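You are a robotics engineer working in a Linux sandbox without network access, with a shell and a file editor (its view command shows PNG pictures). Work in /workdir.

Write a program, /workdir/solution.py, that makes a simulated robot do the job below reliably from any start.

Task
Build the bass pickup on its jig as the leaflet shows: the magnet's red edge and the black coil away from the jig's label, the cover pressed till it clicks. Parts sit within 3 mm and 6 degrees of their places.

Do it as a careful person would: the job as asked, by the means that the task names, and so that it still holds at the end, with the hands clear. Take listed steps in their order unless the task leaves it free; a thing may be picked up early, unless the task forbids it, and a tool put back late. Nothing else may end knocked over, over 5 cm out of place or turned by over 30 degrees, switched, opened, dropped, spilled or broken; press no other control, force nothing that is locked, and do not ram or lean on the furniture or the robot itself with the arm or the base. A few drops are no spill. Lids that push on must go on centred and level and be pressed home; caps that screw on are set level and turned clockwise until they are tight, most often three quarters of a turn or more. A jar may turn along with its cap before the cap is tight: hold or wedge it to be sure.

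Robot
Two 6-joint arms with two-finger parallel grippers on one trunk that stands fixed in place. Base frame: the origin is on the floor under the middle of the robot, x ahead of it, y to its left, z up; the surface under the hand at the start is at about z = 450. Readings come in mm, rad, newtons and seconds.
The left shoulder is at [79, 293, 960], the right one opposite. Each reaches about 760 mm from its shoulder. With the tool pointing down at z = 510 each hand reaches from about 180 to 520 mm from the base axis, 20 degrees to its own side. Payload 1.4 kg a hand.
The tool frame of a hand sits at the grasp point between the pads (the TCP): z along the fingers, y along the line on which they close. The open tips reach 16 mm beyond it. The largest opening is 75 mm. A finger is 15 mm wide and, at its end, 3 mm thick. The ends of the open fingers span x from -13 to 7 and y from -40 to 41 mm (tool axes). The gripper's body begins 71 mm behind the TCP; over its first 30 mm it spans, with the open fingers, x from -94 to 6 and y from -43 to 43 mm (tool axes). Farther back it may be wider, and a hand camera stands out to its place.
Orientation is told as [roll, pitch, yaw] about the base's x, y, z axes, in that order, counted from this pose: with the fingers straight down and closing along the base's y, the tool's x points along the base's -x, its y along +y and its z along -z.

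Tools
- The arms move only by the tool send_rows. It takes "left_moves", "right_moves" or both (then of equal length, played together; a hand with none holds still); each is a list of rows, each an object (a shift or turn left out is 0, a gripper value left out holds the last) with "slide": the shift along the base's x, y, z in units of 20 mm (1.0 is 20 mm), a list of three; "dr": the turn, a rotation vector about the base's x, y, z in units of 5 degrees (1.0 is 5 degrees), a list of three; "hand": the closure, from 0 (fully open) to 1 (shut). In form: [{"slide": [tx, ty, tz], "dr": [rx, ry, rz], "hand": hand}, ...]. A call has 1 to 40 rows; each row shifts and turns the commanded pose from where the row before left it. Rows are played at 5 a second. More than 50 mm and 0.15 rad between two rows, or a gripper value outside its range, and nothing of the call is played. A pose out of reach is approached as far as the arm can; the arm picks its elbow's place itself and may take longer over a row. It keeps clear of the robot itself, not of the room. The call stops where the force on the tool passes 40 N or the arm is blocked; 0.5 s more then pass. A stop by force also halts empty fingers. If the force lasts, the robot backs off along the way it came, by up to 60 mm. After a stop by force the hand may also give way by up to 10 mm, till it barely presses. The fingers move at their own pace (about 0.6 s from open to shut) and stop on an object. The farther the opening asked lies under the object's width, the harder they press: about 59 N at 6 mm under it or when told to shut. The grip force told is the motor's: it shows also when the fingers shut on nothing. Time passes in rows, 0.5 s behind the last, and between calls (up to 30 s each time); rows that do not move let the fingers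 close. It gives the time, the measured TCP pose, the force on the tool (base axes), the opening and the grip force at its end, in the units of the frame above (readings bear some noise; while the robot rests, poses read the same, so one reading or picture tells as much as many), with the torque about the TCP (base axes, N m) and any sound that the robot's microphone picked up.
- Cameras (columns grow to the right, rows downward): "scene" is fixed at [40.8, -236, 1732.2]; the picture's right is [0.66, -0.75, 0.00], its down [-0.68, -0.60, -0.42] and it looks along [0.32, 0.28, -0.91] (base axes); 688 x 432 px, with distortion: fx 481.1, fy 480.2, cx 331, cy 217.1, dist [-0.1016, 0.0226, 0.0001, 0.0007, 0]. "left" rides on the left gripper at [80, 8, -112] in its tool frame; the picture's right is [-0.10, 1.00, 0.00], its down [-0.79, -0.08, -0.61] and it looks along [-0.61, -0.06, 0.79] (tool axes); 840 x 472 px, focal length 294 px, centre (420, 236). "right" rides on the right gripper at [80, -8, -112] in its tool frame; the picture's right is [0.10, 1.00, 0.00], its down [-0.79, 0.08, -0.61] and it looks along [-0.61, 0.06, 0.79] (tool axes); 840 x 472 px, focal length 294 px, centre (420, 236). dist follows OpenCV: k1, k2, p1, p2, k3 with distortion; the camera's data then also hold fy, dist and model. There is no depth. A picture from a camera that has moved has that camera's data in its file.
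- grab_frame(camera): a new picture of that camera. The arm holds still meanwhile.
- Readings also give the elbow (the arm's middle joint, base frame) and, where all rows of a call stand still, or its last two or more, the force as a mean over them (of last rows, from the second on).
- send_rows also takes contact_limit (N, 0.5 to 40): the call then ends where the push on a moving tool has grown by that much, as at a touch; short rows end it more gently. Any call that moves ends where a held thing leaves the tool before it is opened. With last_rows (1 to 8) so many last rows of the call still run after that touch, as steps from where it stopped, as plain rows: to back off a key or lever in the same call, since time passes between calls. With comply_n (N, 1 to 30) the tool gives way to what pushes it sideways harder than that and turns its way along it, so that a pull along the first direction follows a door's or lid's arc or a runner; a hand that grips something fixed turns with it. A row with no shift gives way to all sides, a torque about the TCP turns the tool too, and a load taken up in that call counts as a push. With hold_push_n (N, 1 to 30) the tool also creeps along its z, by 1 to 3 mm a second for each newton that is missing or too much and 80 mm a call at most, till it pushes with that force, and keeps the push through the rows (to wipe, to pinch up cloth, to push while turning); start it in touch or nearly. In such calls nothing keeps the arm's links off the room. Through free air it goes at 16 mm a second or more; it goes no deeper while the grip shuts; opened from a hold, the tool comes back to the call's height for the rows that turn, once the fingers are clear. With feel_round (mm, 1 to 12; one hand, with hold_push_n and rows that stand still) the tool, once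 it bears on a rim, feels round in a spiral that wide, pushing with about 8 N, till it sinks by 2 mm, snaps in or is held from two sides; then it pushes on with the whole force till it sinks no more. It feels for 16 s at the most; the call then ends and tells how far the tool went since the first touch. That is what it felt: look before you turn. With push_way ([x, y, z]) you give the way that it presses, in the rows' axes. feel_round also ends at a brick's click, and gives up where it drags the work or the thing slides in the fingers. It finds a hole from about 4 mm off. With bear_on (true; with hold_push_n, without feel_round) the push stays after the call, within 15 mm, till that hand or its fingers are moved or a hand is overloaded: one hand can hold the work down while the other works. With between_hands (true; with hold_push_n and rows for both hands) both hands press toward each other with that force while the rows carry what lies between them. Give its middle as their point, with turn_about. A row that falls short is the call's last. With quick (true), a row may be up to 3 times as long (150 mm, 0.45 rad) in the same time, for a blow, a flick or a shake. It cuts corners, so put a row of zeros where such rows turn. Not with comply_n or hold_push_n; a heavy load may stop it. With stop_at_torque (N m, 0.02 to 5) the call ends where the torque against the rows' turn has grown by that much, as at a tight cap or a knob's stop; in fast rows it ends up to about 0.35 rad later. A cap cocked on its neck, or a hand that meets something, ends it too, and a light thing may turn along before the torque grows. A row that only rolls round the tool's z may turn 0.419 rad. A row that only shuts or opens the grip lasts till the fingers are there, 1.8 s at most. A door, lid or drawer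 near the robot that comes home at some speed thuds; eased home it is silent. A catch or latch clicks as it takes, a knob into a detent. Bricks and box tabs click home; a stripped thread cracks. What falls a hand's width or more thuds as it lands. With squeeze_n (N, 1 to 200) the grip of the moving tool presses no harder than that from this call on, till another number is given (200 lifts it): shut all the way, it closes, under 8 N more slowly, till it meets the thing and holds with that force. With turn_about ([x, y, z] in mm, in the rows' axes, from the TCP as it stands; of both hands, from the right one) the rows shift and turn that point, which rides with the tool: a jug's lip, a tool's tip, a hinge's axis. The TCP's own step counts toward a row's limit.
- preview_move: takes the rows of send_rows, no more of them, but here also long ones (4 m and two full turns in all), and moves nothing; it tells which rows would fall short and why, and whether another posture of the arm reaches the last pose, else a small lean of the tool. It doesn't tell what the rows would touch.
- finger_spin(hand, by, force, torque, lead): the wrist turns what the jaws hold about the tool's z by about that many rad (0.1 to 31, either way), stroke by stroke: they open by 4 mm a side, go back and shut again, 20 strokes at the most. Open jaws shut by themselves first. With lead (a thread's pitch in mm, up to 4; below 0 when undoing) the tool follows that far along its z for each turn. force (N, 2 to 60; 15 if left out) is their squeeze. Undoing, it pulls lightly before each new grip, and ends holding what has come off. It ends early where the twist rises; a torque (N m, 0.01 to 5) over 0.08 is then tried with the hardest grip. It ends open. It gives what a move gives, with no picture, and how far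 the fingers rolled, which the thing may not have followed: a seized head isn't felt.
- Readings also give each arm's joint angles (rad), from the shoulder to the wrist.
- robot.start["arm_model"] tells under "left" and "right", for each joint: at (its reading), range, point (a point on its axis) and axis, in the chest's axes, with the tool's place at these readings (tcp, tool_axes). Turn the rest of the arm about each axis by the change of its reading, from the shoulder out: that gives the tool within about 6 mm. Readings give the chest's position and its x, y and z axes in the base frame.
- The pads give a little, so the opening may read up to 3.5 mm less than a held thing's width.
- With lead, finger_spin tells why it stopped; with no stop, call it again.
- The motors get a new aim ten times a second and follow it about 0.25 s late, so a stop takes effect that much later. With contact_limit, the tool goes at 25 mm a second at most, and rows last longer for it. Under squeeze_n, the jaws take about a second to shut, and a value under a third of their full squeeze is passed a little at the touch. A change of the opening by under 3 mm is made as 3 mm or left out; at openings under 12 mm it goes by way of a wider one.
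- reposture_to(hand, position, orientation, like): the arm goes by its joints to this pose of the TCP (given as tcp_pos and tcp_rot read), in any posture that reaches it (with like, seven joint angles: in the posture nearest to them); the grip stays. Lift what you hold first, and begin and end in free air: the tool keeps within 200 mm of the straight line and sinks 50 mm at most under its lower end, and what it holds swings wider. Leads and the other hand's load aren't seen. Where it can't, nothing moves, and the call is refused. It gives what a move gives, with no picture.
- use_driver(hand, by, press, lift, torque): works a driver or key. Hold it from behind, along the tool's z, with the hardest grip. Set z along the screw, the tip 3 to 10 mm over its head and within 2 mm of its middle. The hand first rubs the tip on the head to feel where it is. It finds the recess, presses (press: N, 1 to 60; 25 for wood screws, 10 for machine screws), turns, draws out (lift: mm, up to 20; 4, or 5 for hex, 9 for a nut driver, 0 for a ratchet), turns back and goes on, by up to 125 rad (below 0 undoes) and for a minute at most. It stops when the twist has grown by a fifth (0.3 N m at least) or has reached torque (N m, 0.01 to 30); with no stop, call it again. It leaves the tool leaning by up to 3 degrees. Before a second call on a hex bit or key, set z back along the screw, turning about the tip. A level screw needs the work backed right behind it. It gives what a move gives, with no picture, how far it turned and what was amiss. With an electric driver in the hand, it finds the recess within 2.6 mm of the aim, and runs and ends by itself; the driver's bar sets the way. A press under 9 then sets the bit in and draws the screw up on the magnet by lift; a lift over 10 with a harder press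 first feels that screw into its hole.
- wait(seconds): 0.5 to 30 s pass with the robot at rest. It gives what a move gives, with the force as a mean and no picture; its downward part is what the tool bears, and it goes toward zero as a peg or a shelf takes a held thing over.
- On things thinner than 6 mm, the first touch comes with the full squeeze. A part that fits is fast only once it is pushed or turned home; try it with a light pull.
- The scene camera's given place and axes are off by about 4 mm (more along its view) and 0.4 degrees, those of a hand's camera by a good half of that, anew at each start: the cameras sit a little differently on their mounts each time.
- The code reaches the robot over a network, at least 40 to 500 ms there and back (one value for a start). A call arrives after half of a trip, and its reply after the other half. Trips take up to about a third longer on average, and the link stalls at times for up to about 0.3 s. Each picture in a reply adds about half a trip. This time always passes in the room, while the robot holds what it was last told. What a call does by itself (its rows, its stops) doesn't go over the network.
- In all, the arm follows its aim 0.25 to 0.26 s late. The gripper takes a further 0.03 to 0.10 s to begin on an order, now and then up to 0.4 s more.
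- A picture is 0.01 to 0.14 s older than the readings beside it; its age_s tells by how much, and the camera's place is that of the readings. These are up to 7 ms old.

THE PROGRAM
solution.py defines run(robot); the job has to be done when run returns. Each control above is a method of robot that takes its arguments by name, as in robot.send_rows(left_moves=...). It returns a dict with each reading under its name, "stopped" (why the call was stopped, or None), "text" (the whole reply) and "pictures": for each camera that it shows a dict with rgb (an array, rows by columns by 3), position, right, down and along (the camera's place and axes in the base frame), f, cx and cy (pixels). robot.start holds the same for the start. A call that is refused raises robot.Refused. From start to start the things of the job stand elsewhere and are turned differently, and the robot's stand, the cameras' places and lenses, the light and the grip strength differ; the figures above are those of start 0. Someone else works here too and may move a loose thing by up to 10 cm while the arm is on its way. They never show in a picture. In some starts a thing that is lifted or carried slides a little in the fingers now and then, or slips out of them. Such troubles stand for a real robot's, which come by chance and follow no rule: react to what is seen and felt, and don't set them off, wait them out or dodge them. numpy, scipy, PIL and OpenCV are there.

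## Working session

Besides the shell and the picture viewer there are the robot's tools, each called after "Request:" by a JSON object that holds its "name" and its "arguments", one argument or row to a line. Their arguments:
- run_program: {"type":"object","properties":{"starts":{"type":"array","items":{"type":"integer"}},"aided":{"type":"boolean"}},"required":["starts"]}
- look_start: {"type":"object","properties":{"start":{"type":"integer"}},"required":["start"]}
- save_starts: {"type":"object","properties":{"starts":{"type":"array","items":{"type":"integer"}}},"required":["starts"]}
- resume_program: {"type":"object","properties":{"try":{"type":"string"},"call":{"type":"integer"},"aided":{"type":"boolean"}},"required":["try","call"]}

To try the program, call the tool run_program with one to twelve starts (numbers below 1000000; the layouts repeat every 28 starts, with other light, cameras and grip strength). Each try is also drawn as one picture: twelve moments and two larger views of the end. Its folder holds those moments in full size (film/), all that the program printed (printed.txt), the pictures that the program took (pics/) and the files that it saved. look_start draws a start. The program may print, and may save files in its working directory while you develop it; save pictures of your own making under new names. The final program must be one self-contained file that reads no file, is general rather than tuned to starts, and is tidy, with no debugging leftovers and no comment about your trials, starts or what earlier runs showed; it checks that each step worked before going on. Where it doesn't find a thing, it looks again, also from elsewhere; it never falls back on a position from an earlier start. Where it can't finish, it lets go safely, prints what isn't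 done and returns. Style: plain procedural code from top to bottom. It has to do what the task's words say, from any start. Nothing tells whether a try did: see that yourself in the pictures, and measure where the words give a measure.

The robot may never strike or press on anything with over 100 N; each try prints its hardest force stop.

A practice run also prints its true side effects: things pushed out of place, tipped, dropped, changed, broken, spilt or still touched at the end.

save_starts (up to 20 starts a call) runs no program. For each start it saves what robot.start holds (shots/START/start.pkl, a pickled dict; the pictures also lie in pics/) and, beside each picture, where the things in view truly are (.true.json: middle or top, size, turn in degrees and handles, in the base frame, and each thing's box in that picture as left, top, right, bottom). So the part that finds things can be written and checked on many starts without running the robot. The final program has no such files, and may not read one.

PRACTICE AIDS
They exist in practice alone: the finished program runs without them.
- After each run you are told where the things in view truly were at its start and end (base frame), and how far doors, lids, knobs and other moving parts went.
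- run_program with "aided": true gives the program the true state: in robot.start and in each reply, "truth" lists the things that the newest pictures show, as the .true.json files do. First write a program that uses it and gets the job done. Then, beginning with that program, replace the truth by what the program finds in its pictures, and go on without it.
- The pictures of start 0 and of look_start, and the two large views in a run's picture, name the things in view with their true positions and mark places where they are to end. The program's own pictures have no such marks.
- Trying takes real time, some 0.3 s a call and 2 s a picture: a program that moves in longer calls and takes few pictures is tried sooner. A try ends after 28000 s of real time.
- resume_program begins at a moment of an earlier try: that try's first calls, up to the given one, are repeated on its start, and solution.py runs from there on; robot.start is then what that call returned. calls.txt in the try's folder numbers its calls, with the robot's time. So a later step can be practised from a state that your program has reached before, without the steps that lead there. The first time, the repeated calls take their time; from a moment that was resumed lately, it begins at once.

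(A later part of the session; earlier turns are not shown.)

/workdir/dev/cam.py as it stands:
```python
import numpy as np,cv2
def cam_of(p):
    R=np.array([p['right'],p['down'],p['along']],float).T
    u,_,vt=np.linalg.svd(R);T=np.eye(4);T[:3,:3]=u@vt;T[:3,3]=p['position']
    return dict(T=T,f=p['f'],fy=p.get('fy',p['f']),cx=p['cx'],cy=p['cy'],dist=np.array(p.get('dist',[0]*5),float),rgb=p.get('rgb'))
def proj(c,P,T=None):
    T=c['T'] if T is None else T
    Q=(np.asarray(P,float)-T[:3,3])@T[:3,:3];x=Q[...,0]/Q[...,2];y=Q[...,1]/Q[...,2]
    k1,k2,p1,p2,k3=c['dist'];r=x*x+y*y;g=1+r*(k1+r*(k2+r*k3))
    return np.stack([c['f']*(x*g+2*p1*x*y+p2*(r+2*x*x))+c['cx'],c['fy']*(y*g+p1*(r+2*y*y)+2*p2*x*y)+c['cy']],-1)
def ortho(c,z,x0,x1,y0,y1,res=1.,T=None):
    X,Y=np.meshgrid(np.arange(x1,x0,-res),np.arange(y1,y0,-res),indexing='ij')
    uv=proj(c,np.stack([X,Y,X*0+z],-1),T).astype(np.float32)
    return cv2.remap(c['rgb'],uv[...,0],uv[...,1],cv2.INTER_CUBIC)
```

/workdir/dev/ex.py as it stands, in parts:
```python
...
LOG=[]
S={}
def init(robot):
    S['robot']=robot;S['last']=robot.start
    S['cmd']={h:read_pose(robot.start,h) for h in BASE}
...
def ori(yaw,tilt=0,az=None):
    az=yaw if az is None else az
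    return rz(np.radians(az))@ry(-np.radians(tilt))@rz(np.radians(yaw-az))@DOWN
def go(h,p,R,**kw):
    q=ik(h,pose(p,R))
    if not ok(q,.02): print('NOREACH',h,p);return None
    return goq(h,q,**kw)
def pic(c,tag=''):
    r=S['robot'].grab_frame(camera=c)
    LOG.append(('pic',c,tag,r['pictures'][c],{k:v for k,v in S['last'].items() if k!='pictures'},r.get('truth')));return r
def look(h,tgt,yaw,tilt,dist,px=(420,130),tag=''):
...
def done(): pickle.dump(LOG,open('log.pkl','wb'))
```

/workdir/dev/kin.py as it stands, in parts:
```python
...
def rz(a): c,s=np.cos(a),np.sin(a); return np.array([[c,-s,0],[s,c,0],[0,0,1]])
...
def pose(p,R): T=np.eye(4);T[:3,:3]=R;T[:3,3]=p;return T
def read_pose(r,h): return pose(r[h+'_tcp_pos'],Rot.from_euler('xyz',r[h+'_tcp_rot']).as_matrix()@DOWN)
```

View /workdir/tmp/a.png

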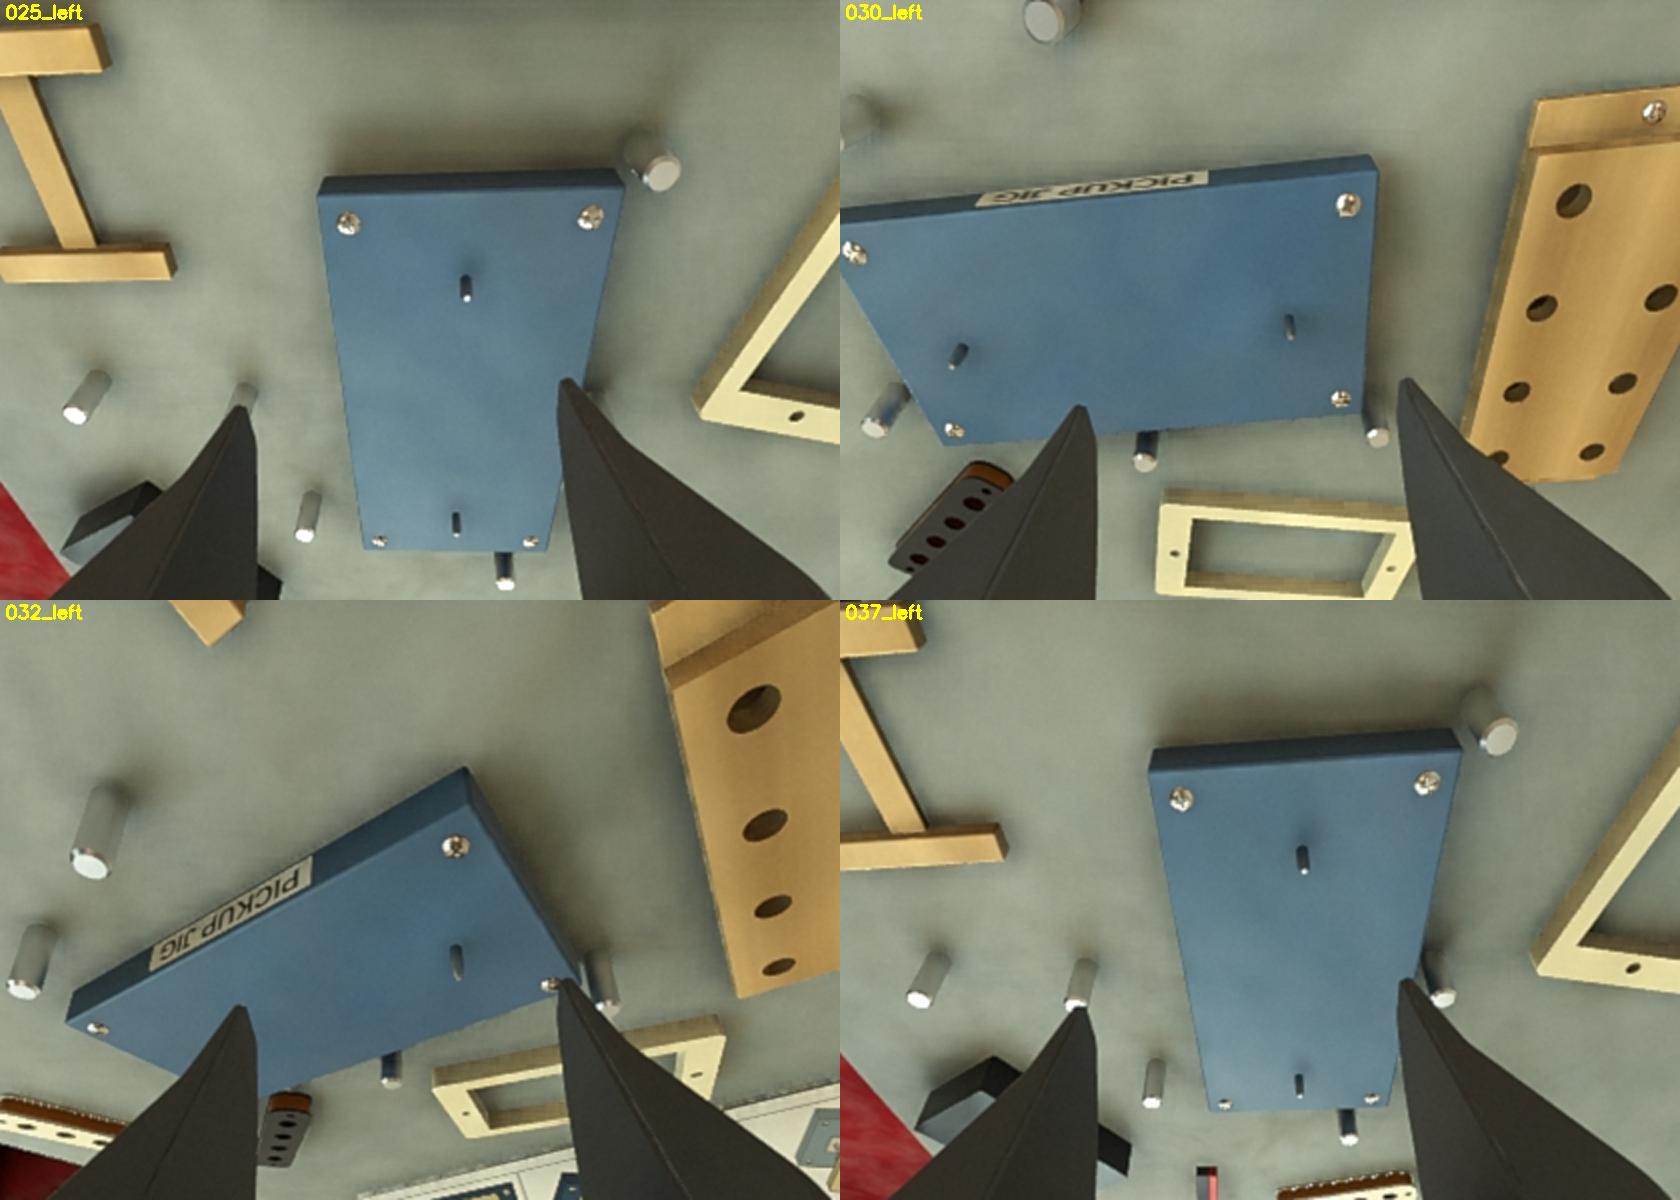

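```bash
cd /workdir; cat > dev/meas.py <<'E'
# dev only: parametric multi-view edge fit
import sys;sys.path.insert(0,'/workdir/dev')
from kin import *
from cam import *
import pickle
from scipy.optimize import least_squares
np.set_printoptions(precision=2,suppress=True,linewidth=170)
def exp6(v): return pose(v[:3],Rot.from_rotvec(v[3:]).as_matrix())
def log6(T): return np.r_[T[:3,3],Rot.from_matrix(T[:3,:3]).as_rotvec()]
inv=np.linalg.inv
def seg(a,b,n):
    a,b=np.array(a,float),np.array(b,float);t=(np.arange(n)+1)/(n+1)
    return np.hstack([a+t[:,None]*(b-a),np.tile((b-a)/np.linalg.norm(b-a),(n,1))])
def rect(cx,cy,hx,hy,z,nx=20,ny=12):
    c=[(cx-hx,cy-hy,z),(cx+hx,cy-hy,z),(cx+hx,cy+hy,z),(cx-hx,cy+hy,z)]
    return np.vstack([seg(c[i],c[(i+1)%4],(nx,ny)[i%2]) for i in range(4)])
def posts(cx,cy,hx,hy,z0,z1,n=4): return np.vstack([seg((cx+a*hx,cy+b*hy,z0),(cx+a*hx,cy+b*hy,z1),n) for a in(-1,1) for b in (-1,1)])
def circ(x,y,z,r,n=16,a0=0,a1=2*np.pi):
    a=a0+(np.arange(n)+.5)/n*(a1-a0);return np.c_[x+r*np.cos(a),y+r*np.sin(a),a*0+z,-np.sin(a),np.cos(a),a*0]
def sil(x,y,z0,z1,r,eye,n=5):
    d=eye[:2]-[x,y];a=np.arctan2(d[1],d[0]);b=np.arccos(min(1,r/np.linalg.norm(d)))
    return np.vstack([seg((x+r*np.cos(k),y+r*np.sin(k),z0),(x+r*np.cos(k),y+r*np.sin(k),z1),n) for k in (a+b,a-b)])
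def hidden(P,eye,boxes):
    d=eye-P;d=d/np.linalg.norm(d,axis=1)[:,None];h=np.zeros(len(P),bool)
    for cx,cy,hx,hy,z0,z1 in boxes:
        lo=np.array([cx-hx,cy-hy,z0])+.03;hi=np.array([cx+hx,cy+hy,z1])-.03
        a=(lo-P)/d;b=(hi-P)/d;t0=np.minimum(a,b).max(1);t1=np.maximum(a,b).min(1)
        h|=(t1>np.maximum(t0,0))
    return h
FM={'left':[[(342,195),(352,215),(352,375),(430,375),(430,330),(500,330),(497,190),(505,180),(535,215),(590,275),(675,340),(600,472),(270,472),(205,340),(280,270)]]}
FM['right']=[[(840-x,y) for x,y in FM['left'][0]]]
def fmask(h):
    m=np.zeros((472,840),np.uint8);cv2.fillPoly(m,[np.array(p) for p in FM[h]],1);return cv2.dilate(m,np.ones((21,21)))
def p2(c,T,E):
    uv=proj(c,E[:,:3],T);t=proj(c,E[:,:3]+.1*E[:,3:6],T)-uv;t/=np.linalg.norm(t,axis=1)[:,None]+1e-12
    return uv,np.c_[-t[:,1],t[:,0]]
def search(img,uv,n,R):
    s=np.arange(-R-1,R+1.01,.25);t=np.c_[n[:,1],-n[:,0]];v=0
    for k in(-.8,0,.8):
        q=(uv[:,None]+s[None,:,None]*n[:,None]+k*t[:,None]).astype(np.float32)
        v=v+cv2.remap(img,q[...,0],q[...,1],cv2.INTER_CUBIC).reshape(len(uv),len(s),-1)/3
    g=np.linalg.norm(v[:,6:]-v[:,:-6],axis=2);s=s[3:-3]
    pk=np.zeros_like(g);pk[:,1:-1]=np.where((g[:,1:-1]>=g[:,2:])&(g[:,1:-1]>g[:,:-2]),g[:,1:-1],0)
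    k=np.clip((pk*np.exp(-.5*(s/(.7*R))**2)).argmax(1),1,len(s)-2);i=np.arange(len(uv))
    a,b,c=g[i,k-1],g[i,k],g[i,k+1]
    return s[k]+.25*np.clip(.5*(a-c)/(a-2*b+c-1e-9),-1,1),pk[i,k]
def bundle(model,dims,free,cams,Rs,thr=8,chan=None,prior=None):
    # cams: dict with 'To' camera pose in object frame, 'mask'
    dims=dict(dims)
    for R in Rs:
        obs=[]
        for c in cams:
            E,B=model(dims,c['To'][:3,3]);uv,n=p2(c,c['To'],E)
            v=~hidden(E[:,:3],c['To'][:3,3],B)&(uv[:,0]>3)&(uv[:,0]<c['rgb'].shape[1]-4)&(uv[:,1]>3)&(uv[:,1]<c['rgb'].shape[0]-4)
            v[v]&=c['mask'][uv[v,1].astype(int),uv[v,0].astype(int)]==0
            img=c['rgb'].astype(np.float32) if chan is None else chan(c)
            o,g=search(img,uv,n,R);v&=g>thr
            obs.append((v,uv+o[:,None]*n,n,np.minimum(g/(4*thr),1)**.5));c['obs']=obs[-1]
        def f(x,only=None):
            d=dict(dims);d.update({k:dims[k]+x[i] for i,k in enumerate(free)});r=[]
            for j,(c,(v,q,n,w)) in enumerate(zip(cams,obs)):
                dx=x[len(free)+6*j:len(free)+6*j+6];T=exp6(dx)@c['To'];E=model(d,T[:3,3])[0]
                r+=[(((proj(c,E[v,:3],T)-q[v])*n[v]).sum(1))*w[v],dx*[.02,.02,.02,2,2,2]]
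            return np.concatenate(r+[x[:len(free)]*.05])
        sol=least_squares(f,np.zeros(len(free)+6*len(cams)),loss='cauchy',f_scale=max(.3,R/5),x_scale=[1]*len(free)+[1,1,1,.01,.01,.01]*len(cams),max_nfev=8)
        x=sol.x
        for i,k in enumerate(free): dims[k]+=x[i]
        for j,c in enumerate(cams): c['To']=exp6(x[len(free)+6*j:len(free)+6*j+6])@c['To']
    print('med res',np.median(abs(sol.fun)).round(3),{k:round(float(dims[k]),2) for k in free})
    return dims
def draw(model,dims,cams,out,sc=3,nc=2,size=(280,250)):
    ims=[]
    for c in cams:
        E,B=model(dims,c['To'][:3,3]);uv=proj(c,E[:,:3],c['To'])[~hidden(E[:,:3],c['To'][:3,3],B)]
        m=(uv.min(0)+uv.max(0))/2;o=np.clip(m-np.array(size)/2,0,np.array(c['rgb'].shape[1::-1])-size).astype(int)
        im=cv2.resize(c['rgb'][o[1]:o[1]+size[1],o[0]:o[0]+size[0],::-1],None,fx=sc,fy=sc,interpolation=cv2.INTER_CUBIC)
        for p in uv: cv2.circle(im,tuple((((p-o+.5)*sc-.5)*16).astype(int).tolist()),16,(255,0,255),-1,cv2.LINE_AA,4)
        ims.append(im)
    while len(ims)%nc: ims.append(ims[0]*0)
    cv2.imwrite(out,np.vstack([np.hstack(ims[i:i+nc]) for i in range(0,len(ims),nc)]))
def load(run,tags,To):
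    cams=[]
    for e in pickle.load(open(f'/workdir/runs/{run}/log.pkl','rb')):
        if e[0]=='pic' and e[2] in tags:
            c=cam_of(e[3]);c['cx']-=.5;c['cy']-=.5;c['h']=e[1];c['r']=e[4];c['tag']=e[2];c['truth']=e[5];c['mask']=fmask(e[1]);c['To']=inv(To)@c['T'];cams.append(c)
    return cams
def jig(d,eye):
    E=[rect(0,0,d['hx'],d['hy'],0,40,24),rect(0,0,d['hx'],d['hy'],-d['h'],40,24),posts(0,0,d['hx'],d['hy'],-d['h'],0)]
    if d.get('fine'):
        E+=[circ(a*d['sx'],b*d['sy'],d['sz'],d['sr'],10) for a in(-1,1) for b in(-1,1)]
        E+=[sil(a*d['px'],0,0,8,d['pr'],eye) for a in(-1,1)]
    return np.vstack(E),[(0,0,d['hx'],d['hy'],-d['h'],0)]
def blue(c):
    a=np.log(c['rgb'].astype(np.float32)+10);return np.clip((a[...,2]-a[...,0])*200,0,60)
E
cat > tmp/t.py <<'E'
import sys;sys.path.insert(0,'dev')
from meas import *
To=pose([470,75,754],rz(np.pi/2))
cams=load('005_start2',('jig','step'),To)
d=dict(hx=85,hy=45,h=14,sx=77,sy=37,sz=1,sr=3.5,px=57,pr=1.7)
for c in cams: bundle(jig,d,[],[c],[40,30,20,12,8,5],chan=blue,thr=15)
d=bundle(jig,d,['hy','h'],cams[:6],[4,3,2])
d['fine']=1
d=bundle(jig,d,['hy','h','sx','sy','sz','sr','px','pr'],cams[:6],[3,2,1.5,1.5])
draw(jig,d,cams[:4],'tmp/a.png',2,2,(400,300))
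for c in cams: bundle(jig,d,[],[c],[3,2,1.5])
pickle.dump([{k:v for k,v in c.items() if k not in('rgb','mask','obs')} for c in cams],open('tmp/jc.pkl','wb'))
E
python3 tmp/t.py | grep -v '{}'
```

```text
med res 0.175 {'hy': 45.08, 'h': 14.88}
med res 0.168 {'hy': 45.16, 'h': 14.96, 'sx': 76.56, 'sy': 36.43, 'sz': 1.06, 'sr': 3.26, 'px': 57.64, 'pr': 1.93}
```

View /workdir/tmp/a.png

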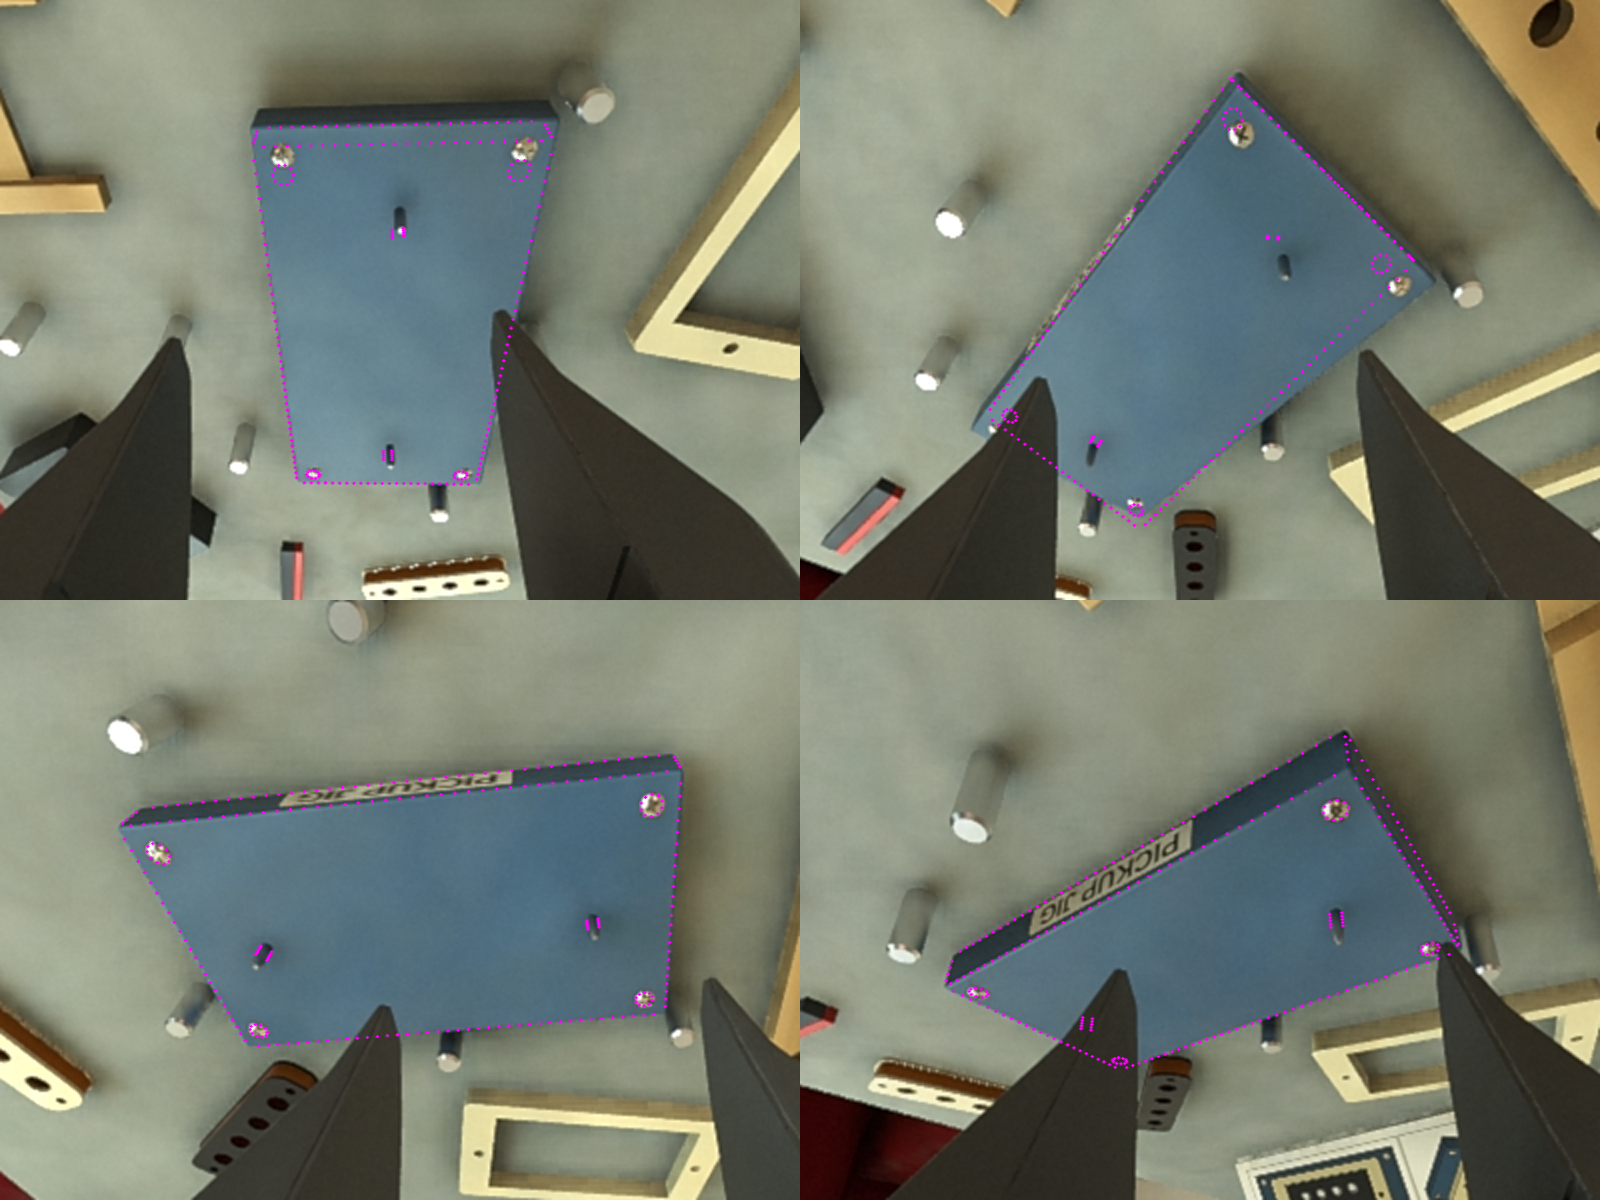

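```bash
cd /workdir; cat > tmp/main.py <<'E'
def run(robot):
    init(robot)
    go('left',[300,400,960],ori(0))
    go('right',[330,-150,950],ori(0))
    for nm,P,ys in (('cover',[327,-43,758],(121,31,-59,75)),('magnet',[414,-133,745],(84,-6,-70,40)),('cream',[505,-129,748],(14,104,-60,60))):
        for y in ys: look('right',P,y,8,185,px=(420,130),tag=nm)
        look('right',P,ys[1],30,175,px=(420,140),tag=nm)
    for y in (40,80,0): look('right',[574,-46,748],y,30,190,px=(420,130),tag='black')
    for y in (0,40): look('right',[385,67,752],y,10,180,px=(420,150),tag='pole')
    go('right',[330,-150,950],ori(0))
    rng=np.random.default_rng(1)
    J=[475,80,755]
    for h,az in (('right',42),('left',-28)):
        n=0
        while n<14:
            yaw=az+rng.uniform(-100,100);tilt=rng.uniform(-5,35);dist=rng.uniform(200,380);px=(420+rng.uniform(-200,200),rng.uniform(80,140))
            k=len(LOG);look(h,J,yaw,tilt,dist,px=px,tag='jig');n+=len(LOG)>k
        if h=='right': go('right',[300,-350,960],ori(0))
    for y in (0,-40,30): look('left',[616,116,748],y,30,200,px=(420,130),tag='ring')
    go('left',[330,300,950],ori(0))
    go('left',[420,330,850],ori(0,10))
    go('right',[300,-180,850],ori(0,0))
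    for hand in (0,.25,.5,.7,.87,1):
        robot.send_rows(left_moves=[{'hand':hand}]+[{}]*4,right_moves=[{'hand':hand}]+[{}]*4)
        S['last']=robot.wait(seconds=.5);print(hand,S['last']['left_opening'],S['last']['right_opening'])
        pic('left','fing');pic('right','fing')
    robot.send_rows(left_moves=[{'hand':0}]+[{}]*4,right_moves=[{'hand':0}]+[{}]*4)
    go('right',[350,-90,900],ori(90,45))
    for y in (0,-45,-90,-135,45):
        go('left',[350,110,880],ori(y,0,-33)) and pic('right','hand')
    done()
E
cat dev/kin.py dev/ex.py tmp/main.py | sed 's/pr=True/pr=False/' > solution.py
```

```text
(no output)
```

Request:
{"name": "run_program", "arguments": {
  "starts": [2],
  "aided": true
}}

```text
start 2: the program ran to its end; ended at 231 s after 145 calls; force stops 0; side effects: none; picture: runs/006_start2/film.png
truly, at the start (base frame, mm): base plate middle [325.0, 243.0, 749.0], turned 46.0 degrees; bar magnet middle [414.0, -133.0, 744.0], turned -96.0 degrees; black coil middle [574.0, -46.0, 746.0], turned 130.0 degrees; cream coil middle [505.0, -129.0, 746.0], turned 14.0 degrees; pole piece middle [385.0, 67.0, 752.0], turned -13.0 degrees; pole piece middle [528.0, 62.0, 752.0], turned 52.0 degrees; pole piece middle [591.0, 330.0, 752.0], turned -177.0 degrees; pole piece middle [326.0, 74.0, 752.0], turned 162.0 degrees; pole piece middle [524.0, 155.0, 752.0], turned -77.0 degrees; pole piece middle [562.0, 343.0, 752.0], turned -117.0 degrees; pole piece middle [404.0, 3.0, 752.0], turned -32.0 degrees; pole piece middle [499.0, -35.0, 752.0], turned 104.0 degrees; mounting ring middle [616.0, 116.0, 745.0], turned 77.0 degrees; pickup cover middle [327.0, -43.0, 751.0], turned 121.0 degrees; pointer knob middle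 [412.0, 426.0, 749.0], turned -70.0 degrees; pointer knob middle [478.0, 427.0, 749.0], turned -125.0 degrees
truly, at the end (base frame, mm): base plate middle [325.0, 243.0, 749.0], turned 46.0 degrees; bar magnet middle [414.0, -133.0, 744.0], turned -96.0 degrees; black coil middle [574.0, -46.0, 746.0], turned 130.0 degrees; cream coil middle [505.0, -129.0, 746.0], turned 14.0 degrees; pole piece middle [385.0, 67.0, 752.0], turned -13.0 degrees; pole piece middle [528.0, 62.0, 752.0], turned 52.0 degrees; pole piece middle [591.0, 330.0, 752.0], turned -177.0 degrees; pole piece middle [326.0, 74.0, 752.0], turned 162.0 degrees; pole piece middle [524.0, 155.0, 752.0], turned -77.0 degrees; pole piece middle [562.0, 343.0, 752.0], turned -117.0 degrees; pole piece middle [404.0, 3.0, 752.0], turned -32.0 degrees; pole piece middle [499.0, -35.0, 752.0], turned 104.0 degrees; mounting ring middle [616.0, 116.0, 745.0], turned 77.0 degrees; pickup cover middle [305.0, -139.0, 751.0], turned 118.0 degrees; pointer knob middle [412.0, 426.0, 749.0], turned -70.0 degrees; pointer knob middle [478.0, 427.0, 749.0], turned -125.0 degrees
1.21167113]
NOREACH right [549.48603219  58.64729388 867.57144935]
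NOREACH right [480.53696987  -7.0160123  932.50278786]
NOREACH right [456.95276218 -36.00243107 919.27750209]
NOREACH right [424.17291926 144.69907049 977.94918034]
NOREACH right [307.31234001  64.60497808 943.39513556]
NOREACH right [352.32469908  69.46967967 942.24304828]
NOREACH right [482.75564176 126.09413522 864.39780551]
NOREACH right [335.99739131 117.50400055 870.3611684 ]
NOREACH right [444.88463969 116.60892862 940.50972092]
NOREACH right [514.1361072   -1.63564836 968.54330627]
NOREACH right [492.05707476   1.27072598 866.30574657]
NOREACH right [441.20048201  37.69405501 906.35645614]
NOREACH right [482.55311726 148.24523169 865.83128164]
NOREACH right [564.5653703   10.97204282 974.67383205]
NOREACH right [537.46008426 160.77415062 853.63925342]
NOREACH right [485.36892706  71.95983646 975.36904018]
NOREACH right [525.54474309 162.76186488 878.75167869]
NOREACH right [386.9744161   69.39328665 886.19796235]
NOREACH right [380.46700065 203.24224517 955.34892446]
NOREACH right [430.09032756  49.98685575 944.91421587]
NOREACH right [608.60767011  10.62895842 883.49836567]
NOREACH right [573.41123339 113.83681479 862.9145609 ]
NOREACH right [549.83410991  91.73194131 899.19280199]
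NOREACH right [404.46785828 178.50532742 898.27374784]
NOREACH right [480.0400523    4.54246476 958.39692033]
NOREACH right [554.01298863  75.22204417 881.69614417]
NOREACH right [532.19088352  88.58953964 861.40971757]
NOREACH right [448.59980948  93.94995736 868.72946148]
NOREACH right [364.83275089 111.33019902 838.14086279]
NOREACH right [639.36319502  79.71425922 951.65150708]
NOREACH right [479.61148479  49.34724805 858.30003231]
NOREACH right [488.66840769  17.71557809 845.89727434]
NOREACH right [546.45848248  93.08916597 905.93574608]
NOREACH right [480.71305984 160.67566616 837.75906636]
NOREACH left [614.01194404  82.70749513 917.16655875]
NOREACH left [470.67809049  26.956157   948.44473306]
NOREACH left [410.19291309 -52.48047215 948.76552871]
NOREACH left [672.39405369  69.52883234 955.85444146]
NOREACH left [544.3981435   14.20572405 839.97423827]
NOREACH left [551.42086847 152.09169509 962.41844006]
NOREACH left [544.31428708  83.33495284 864.63724226]
NOREACH left [534.08455344 -36.04071321 951.14704285]
NOREACH left [476.19463963 100.91311188 911.39661152]
NOREACH left [388.65361116  43.01993918 988.83221834]
0 75.1 75.1
0.25 56.1 56.1
0.5 38.1 38.1
0.7 23.1 23.1
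0.87 9.9 9.9
1 0.0 0.0
```

```bash
cd /workdir; cat > tmp/t.py <<'E'
import sys;sys.path.insert(0,'dev')
from meas import *
L=[e for e in pickle.load(open('runs/006_start2/log.pkl','rb')) if e[0]=='pic']
print([(i,e[2]) for i,e in enumerate(L)])
def cr(i,x=300,y=10,w=240,h=210,s=2.3):
    im=cv2.resize(L[i][3]['rgb'][y:y+h,x:x+w,::-1],None,fx=s,fy=s,interpolation=cv2.INTER_CUBIC);cv2.putText(im,str(i),(5,18),0,.6,(0,255,255),2);return im
ix={}
for i,e in enumerate(L): ix.setdefault(e[2],[]).append(i)
sel=[ix['cover'][0],ix['cover'][-1],ix['magnet'][1],ix['magnet'][-1],ix['cream'][1],ix['cream'][-1],ix['black'][0],ix['pole'][0],ix['ring'][0]]
cv2.imwrite('tmp/a.png',np.vstack([np.hstack([cr(i) for i in sel[k:k+3]]) for k in (0,3,6)]))
a=[cr(i,150,150,540,320,1) for i in ix['fing'][4::2]][::3]+[cr(i,150,0,540,320,1) for i in ix['hand'][:4]]
while len(a)%3:a.append(a[0]*0)
cv2.imwrite('tmp/b.png',np.vstack([np.hstack(a[k:k+3]) for k in range(0,len(a),3)]))
E
python3 tmp/t.py
```

```text
[(0, 'cover'), (1, 'cover'), (2, 'cover'), (3, 'cover'), (4, 'cover'), (5, 'magnet'), (6, 'magnet'), (7, 'magnet'), (8, 'magnet'), (9, 'magnet'), (10, 'cream'), (11, 'cream'), (12, 'cream'), (13, 'cream'), (14, 'cream'), (15, 'black'), (16, 'black'), (17, 'black'), (18, 'pole'), (19, 'pole'), (20, 'jig'), (21, 'jig'), (22, 'jig'), (23, 'jig'), (24, 'jig'), (25, 'jig'), (26, 'jig'), (27, 'jig'), (28, 'jig'), (29, 'jig'), (30, 'jig'), (31, 'jig'), (32, 'jig'), (33, 'jig'), (34, 'jig'), (35, 'jig'), (36, 'jig'), (37, 'jig'), (38, 'jig'), (39, 'jig'), (40, 'jig'), (41, 'jig'), (42, 'jig'), (43, 'jig'), (44, 'jig'), (45, 'jig'), (46, 'jig'), (47, 'jig'), (48, 'ring'), (49, 'ring'), (50, 'ring'), (51, 'fing'), (52, 'fing'), (53, 'fing'), (54, 'fing'), (55, 'fing'), (56, 'fing'), (57, 'fing'), (58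, 'fing'), (59, 'fing'), (60, 'fing'), (61, 'fing'), (62, 'fing'), (63, 'hand'), (64, 'hand'), (65, 'hand'), (66, 'hand'), (67, 'hand')]
```

View /workdir/tmp/a.png

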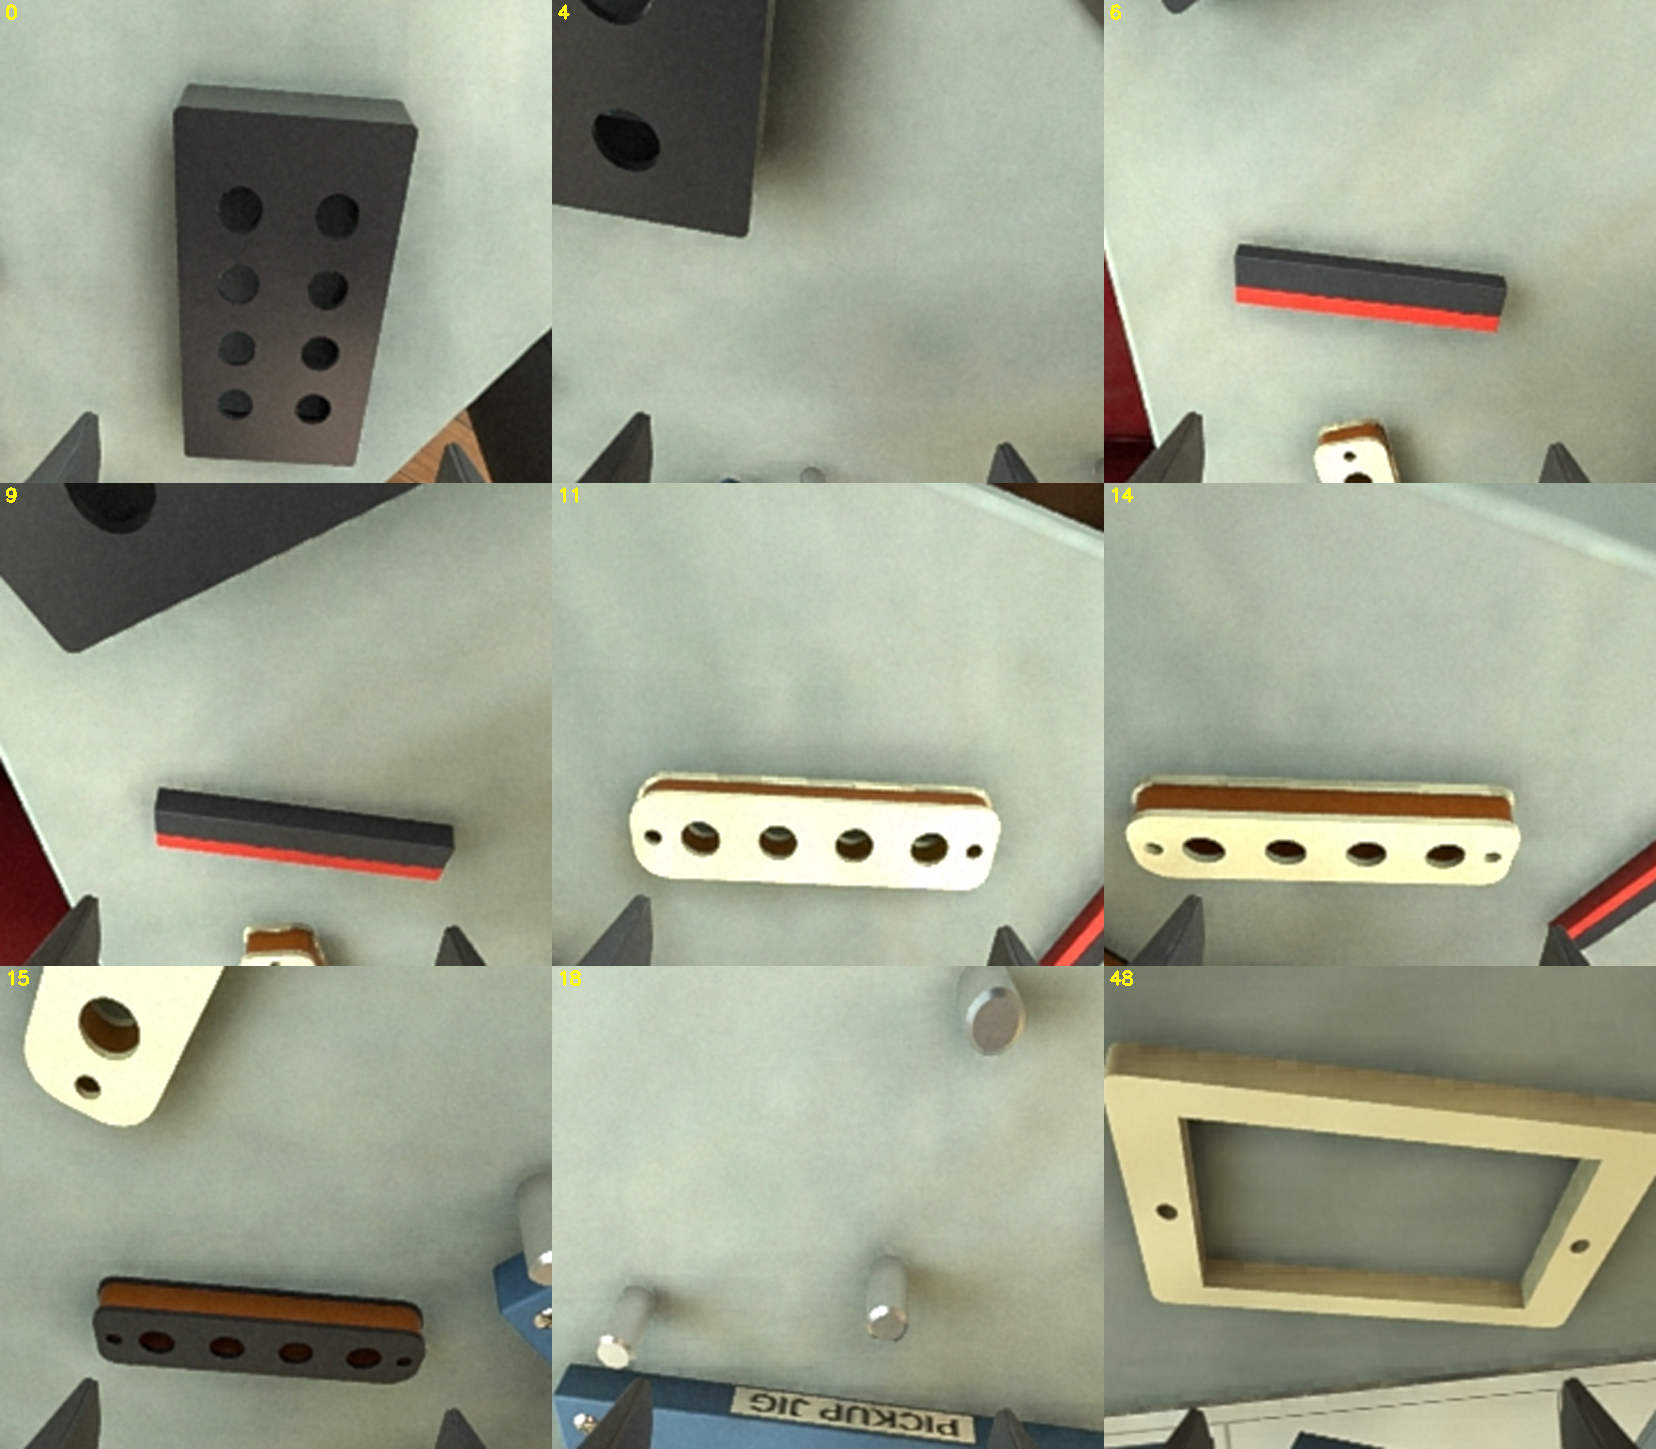

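View /workdir/tmp/b.png

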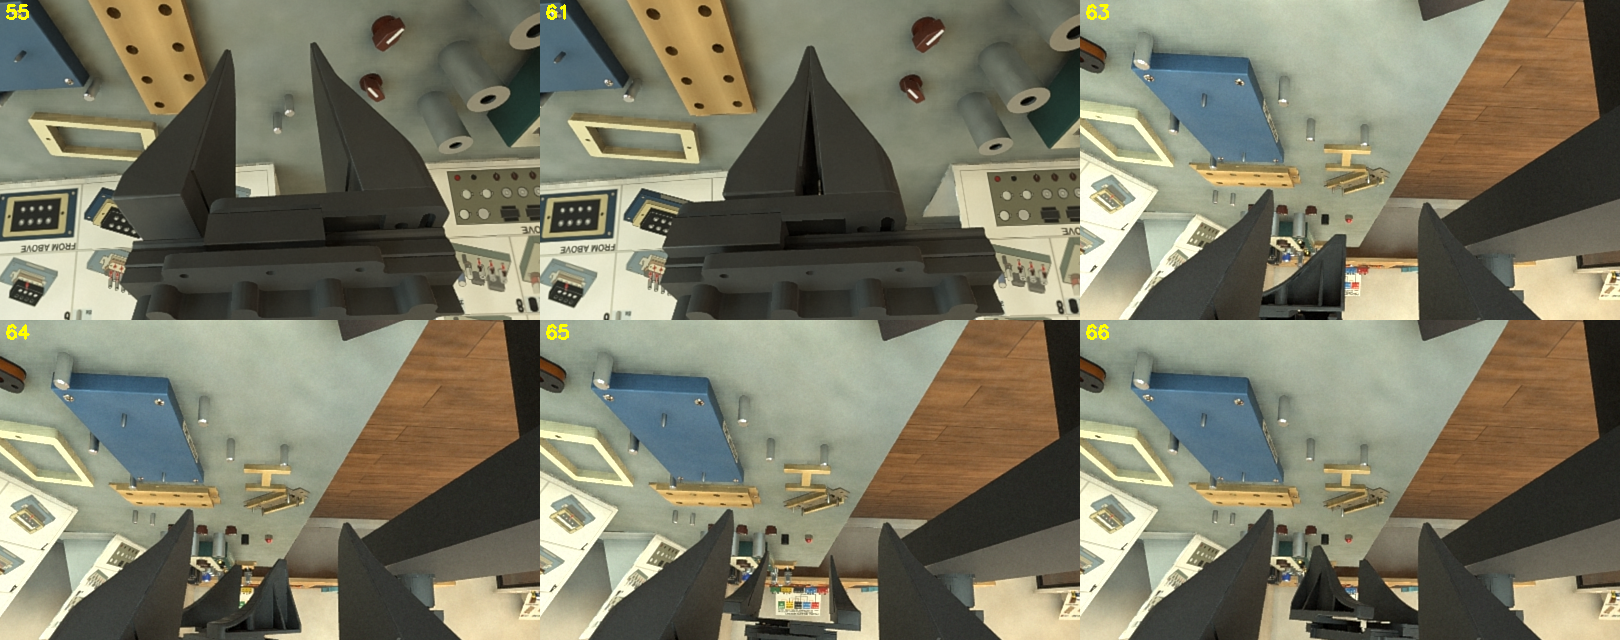

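```bash
cd /workdir; cat > tmp/t.py <<'E'
import sys;sys.path.insert(0,'dev')
from meas import *
def rectify(c,T,f,ur,vr,s=4):
    U,V=np.meshgrid(np.arange(*ur,1/s),np.arange(*vr,1/s));P=f(U,V)@T[:3,:3].T+T[:3,3]
    uv=proj(c,P).astype(np.float32);im=cv2.remap(c['rgb'][:,:,::-1].copy(),uv[...,0],uv[...,1],cv2.INTER_CUBIC)
    im=(255*(im/255.)**.6).astype(np.uint8);g=im.copy()
    for u in range(ur[0],ur[1],10): cv2.line(g,((u-ur[0])*s,0),((u-ur[0])*s,999),(0,0,255) if u==0 else (0,255,255))
    for v in range(vr[0],vr[1],10): cv2.line(g,(0,(v-vr[0])*s),(999,(v-vr[0])*s),(0,0,255) if v==0 else (0,255,255))
    return cv2.addWeighted(im,.75,g,.25,0)
a=[]
for st,h,y in((3,'left',38),(25,'right',-38),(13,'left',38)):
    s=pickle.load(open(f'shots/{st}/start.pkl','rb'));c=cam_of(s['pictures']['scene'])
    a.append(rectify(c,read_pose(s,h),lambda U,V:np.stack([U,U*0+y,V],-1),(-110,30),(-110,30)))
L=[e for e in pickle.load(open('runs/006_start2/log.pkl','rb')) if e[0]=='pic']
b=[]
for i,f in((53,lambda U,V:np.stack([U*0+7,U,V],-1)),(61,lambda U,V:np.stack([U*0+7,U,V],-1)),(62,lambda U,V:np.stack([U*0+7,U,V],-1))):
    e=L[i];b.append(rectify(cam_of(e[3]),read_pose(e[4],e[1]),f,(-70,70),(-110,30)))
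cv2.imwrite('tmp/a.png',np.vstack([np.hstack(a),np.hstack(b)]))
E
python3 tmp/t.py
```

```text
(no output)
```

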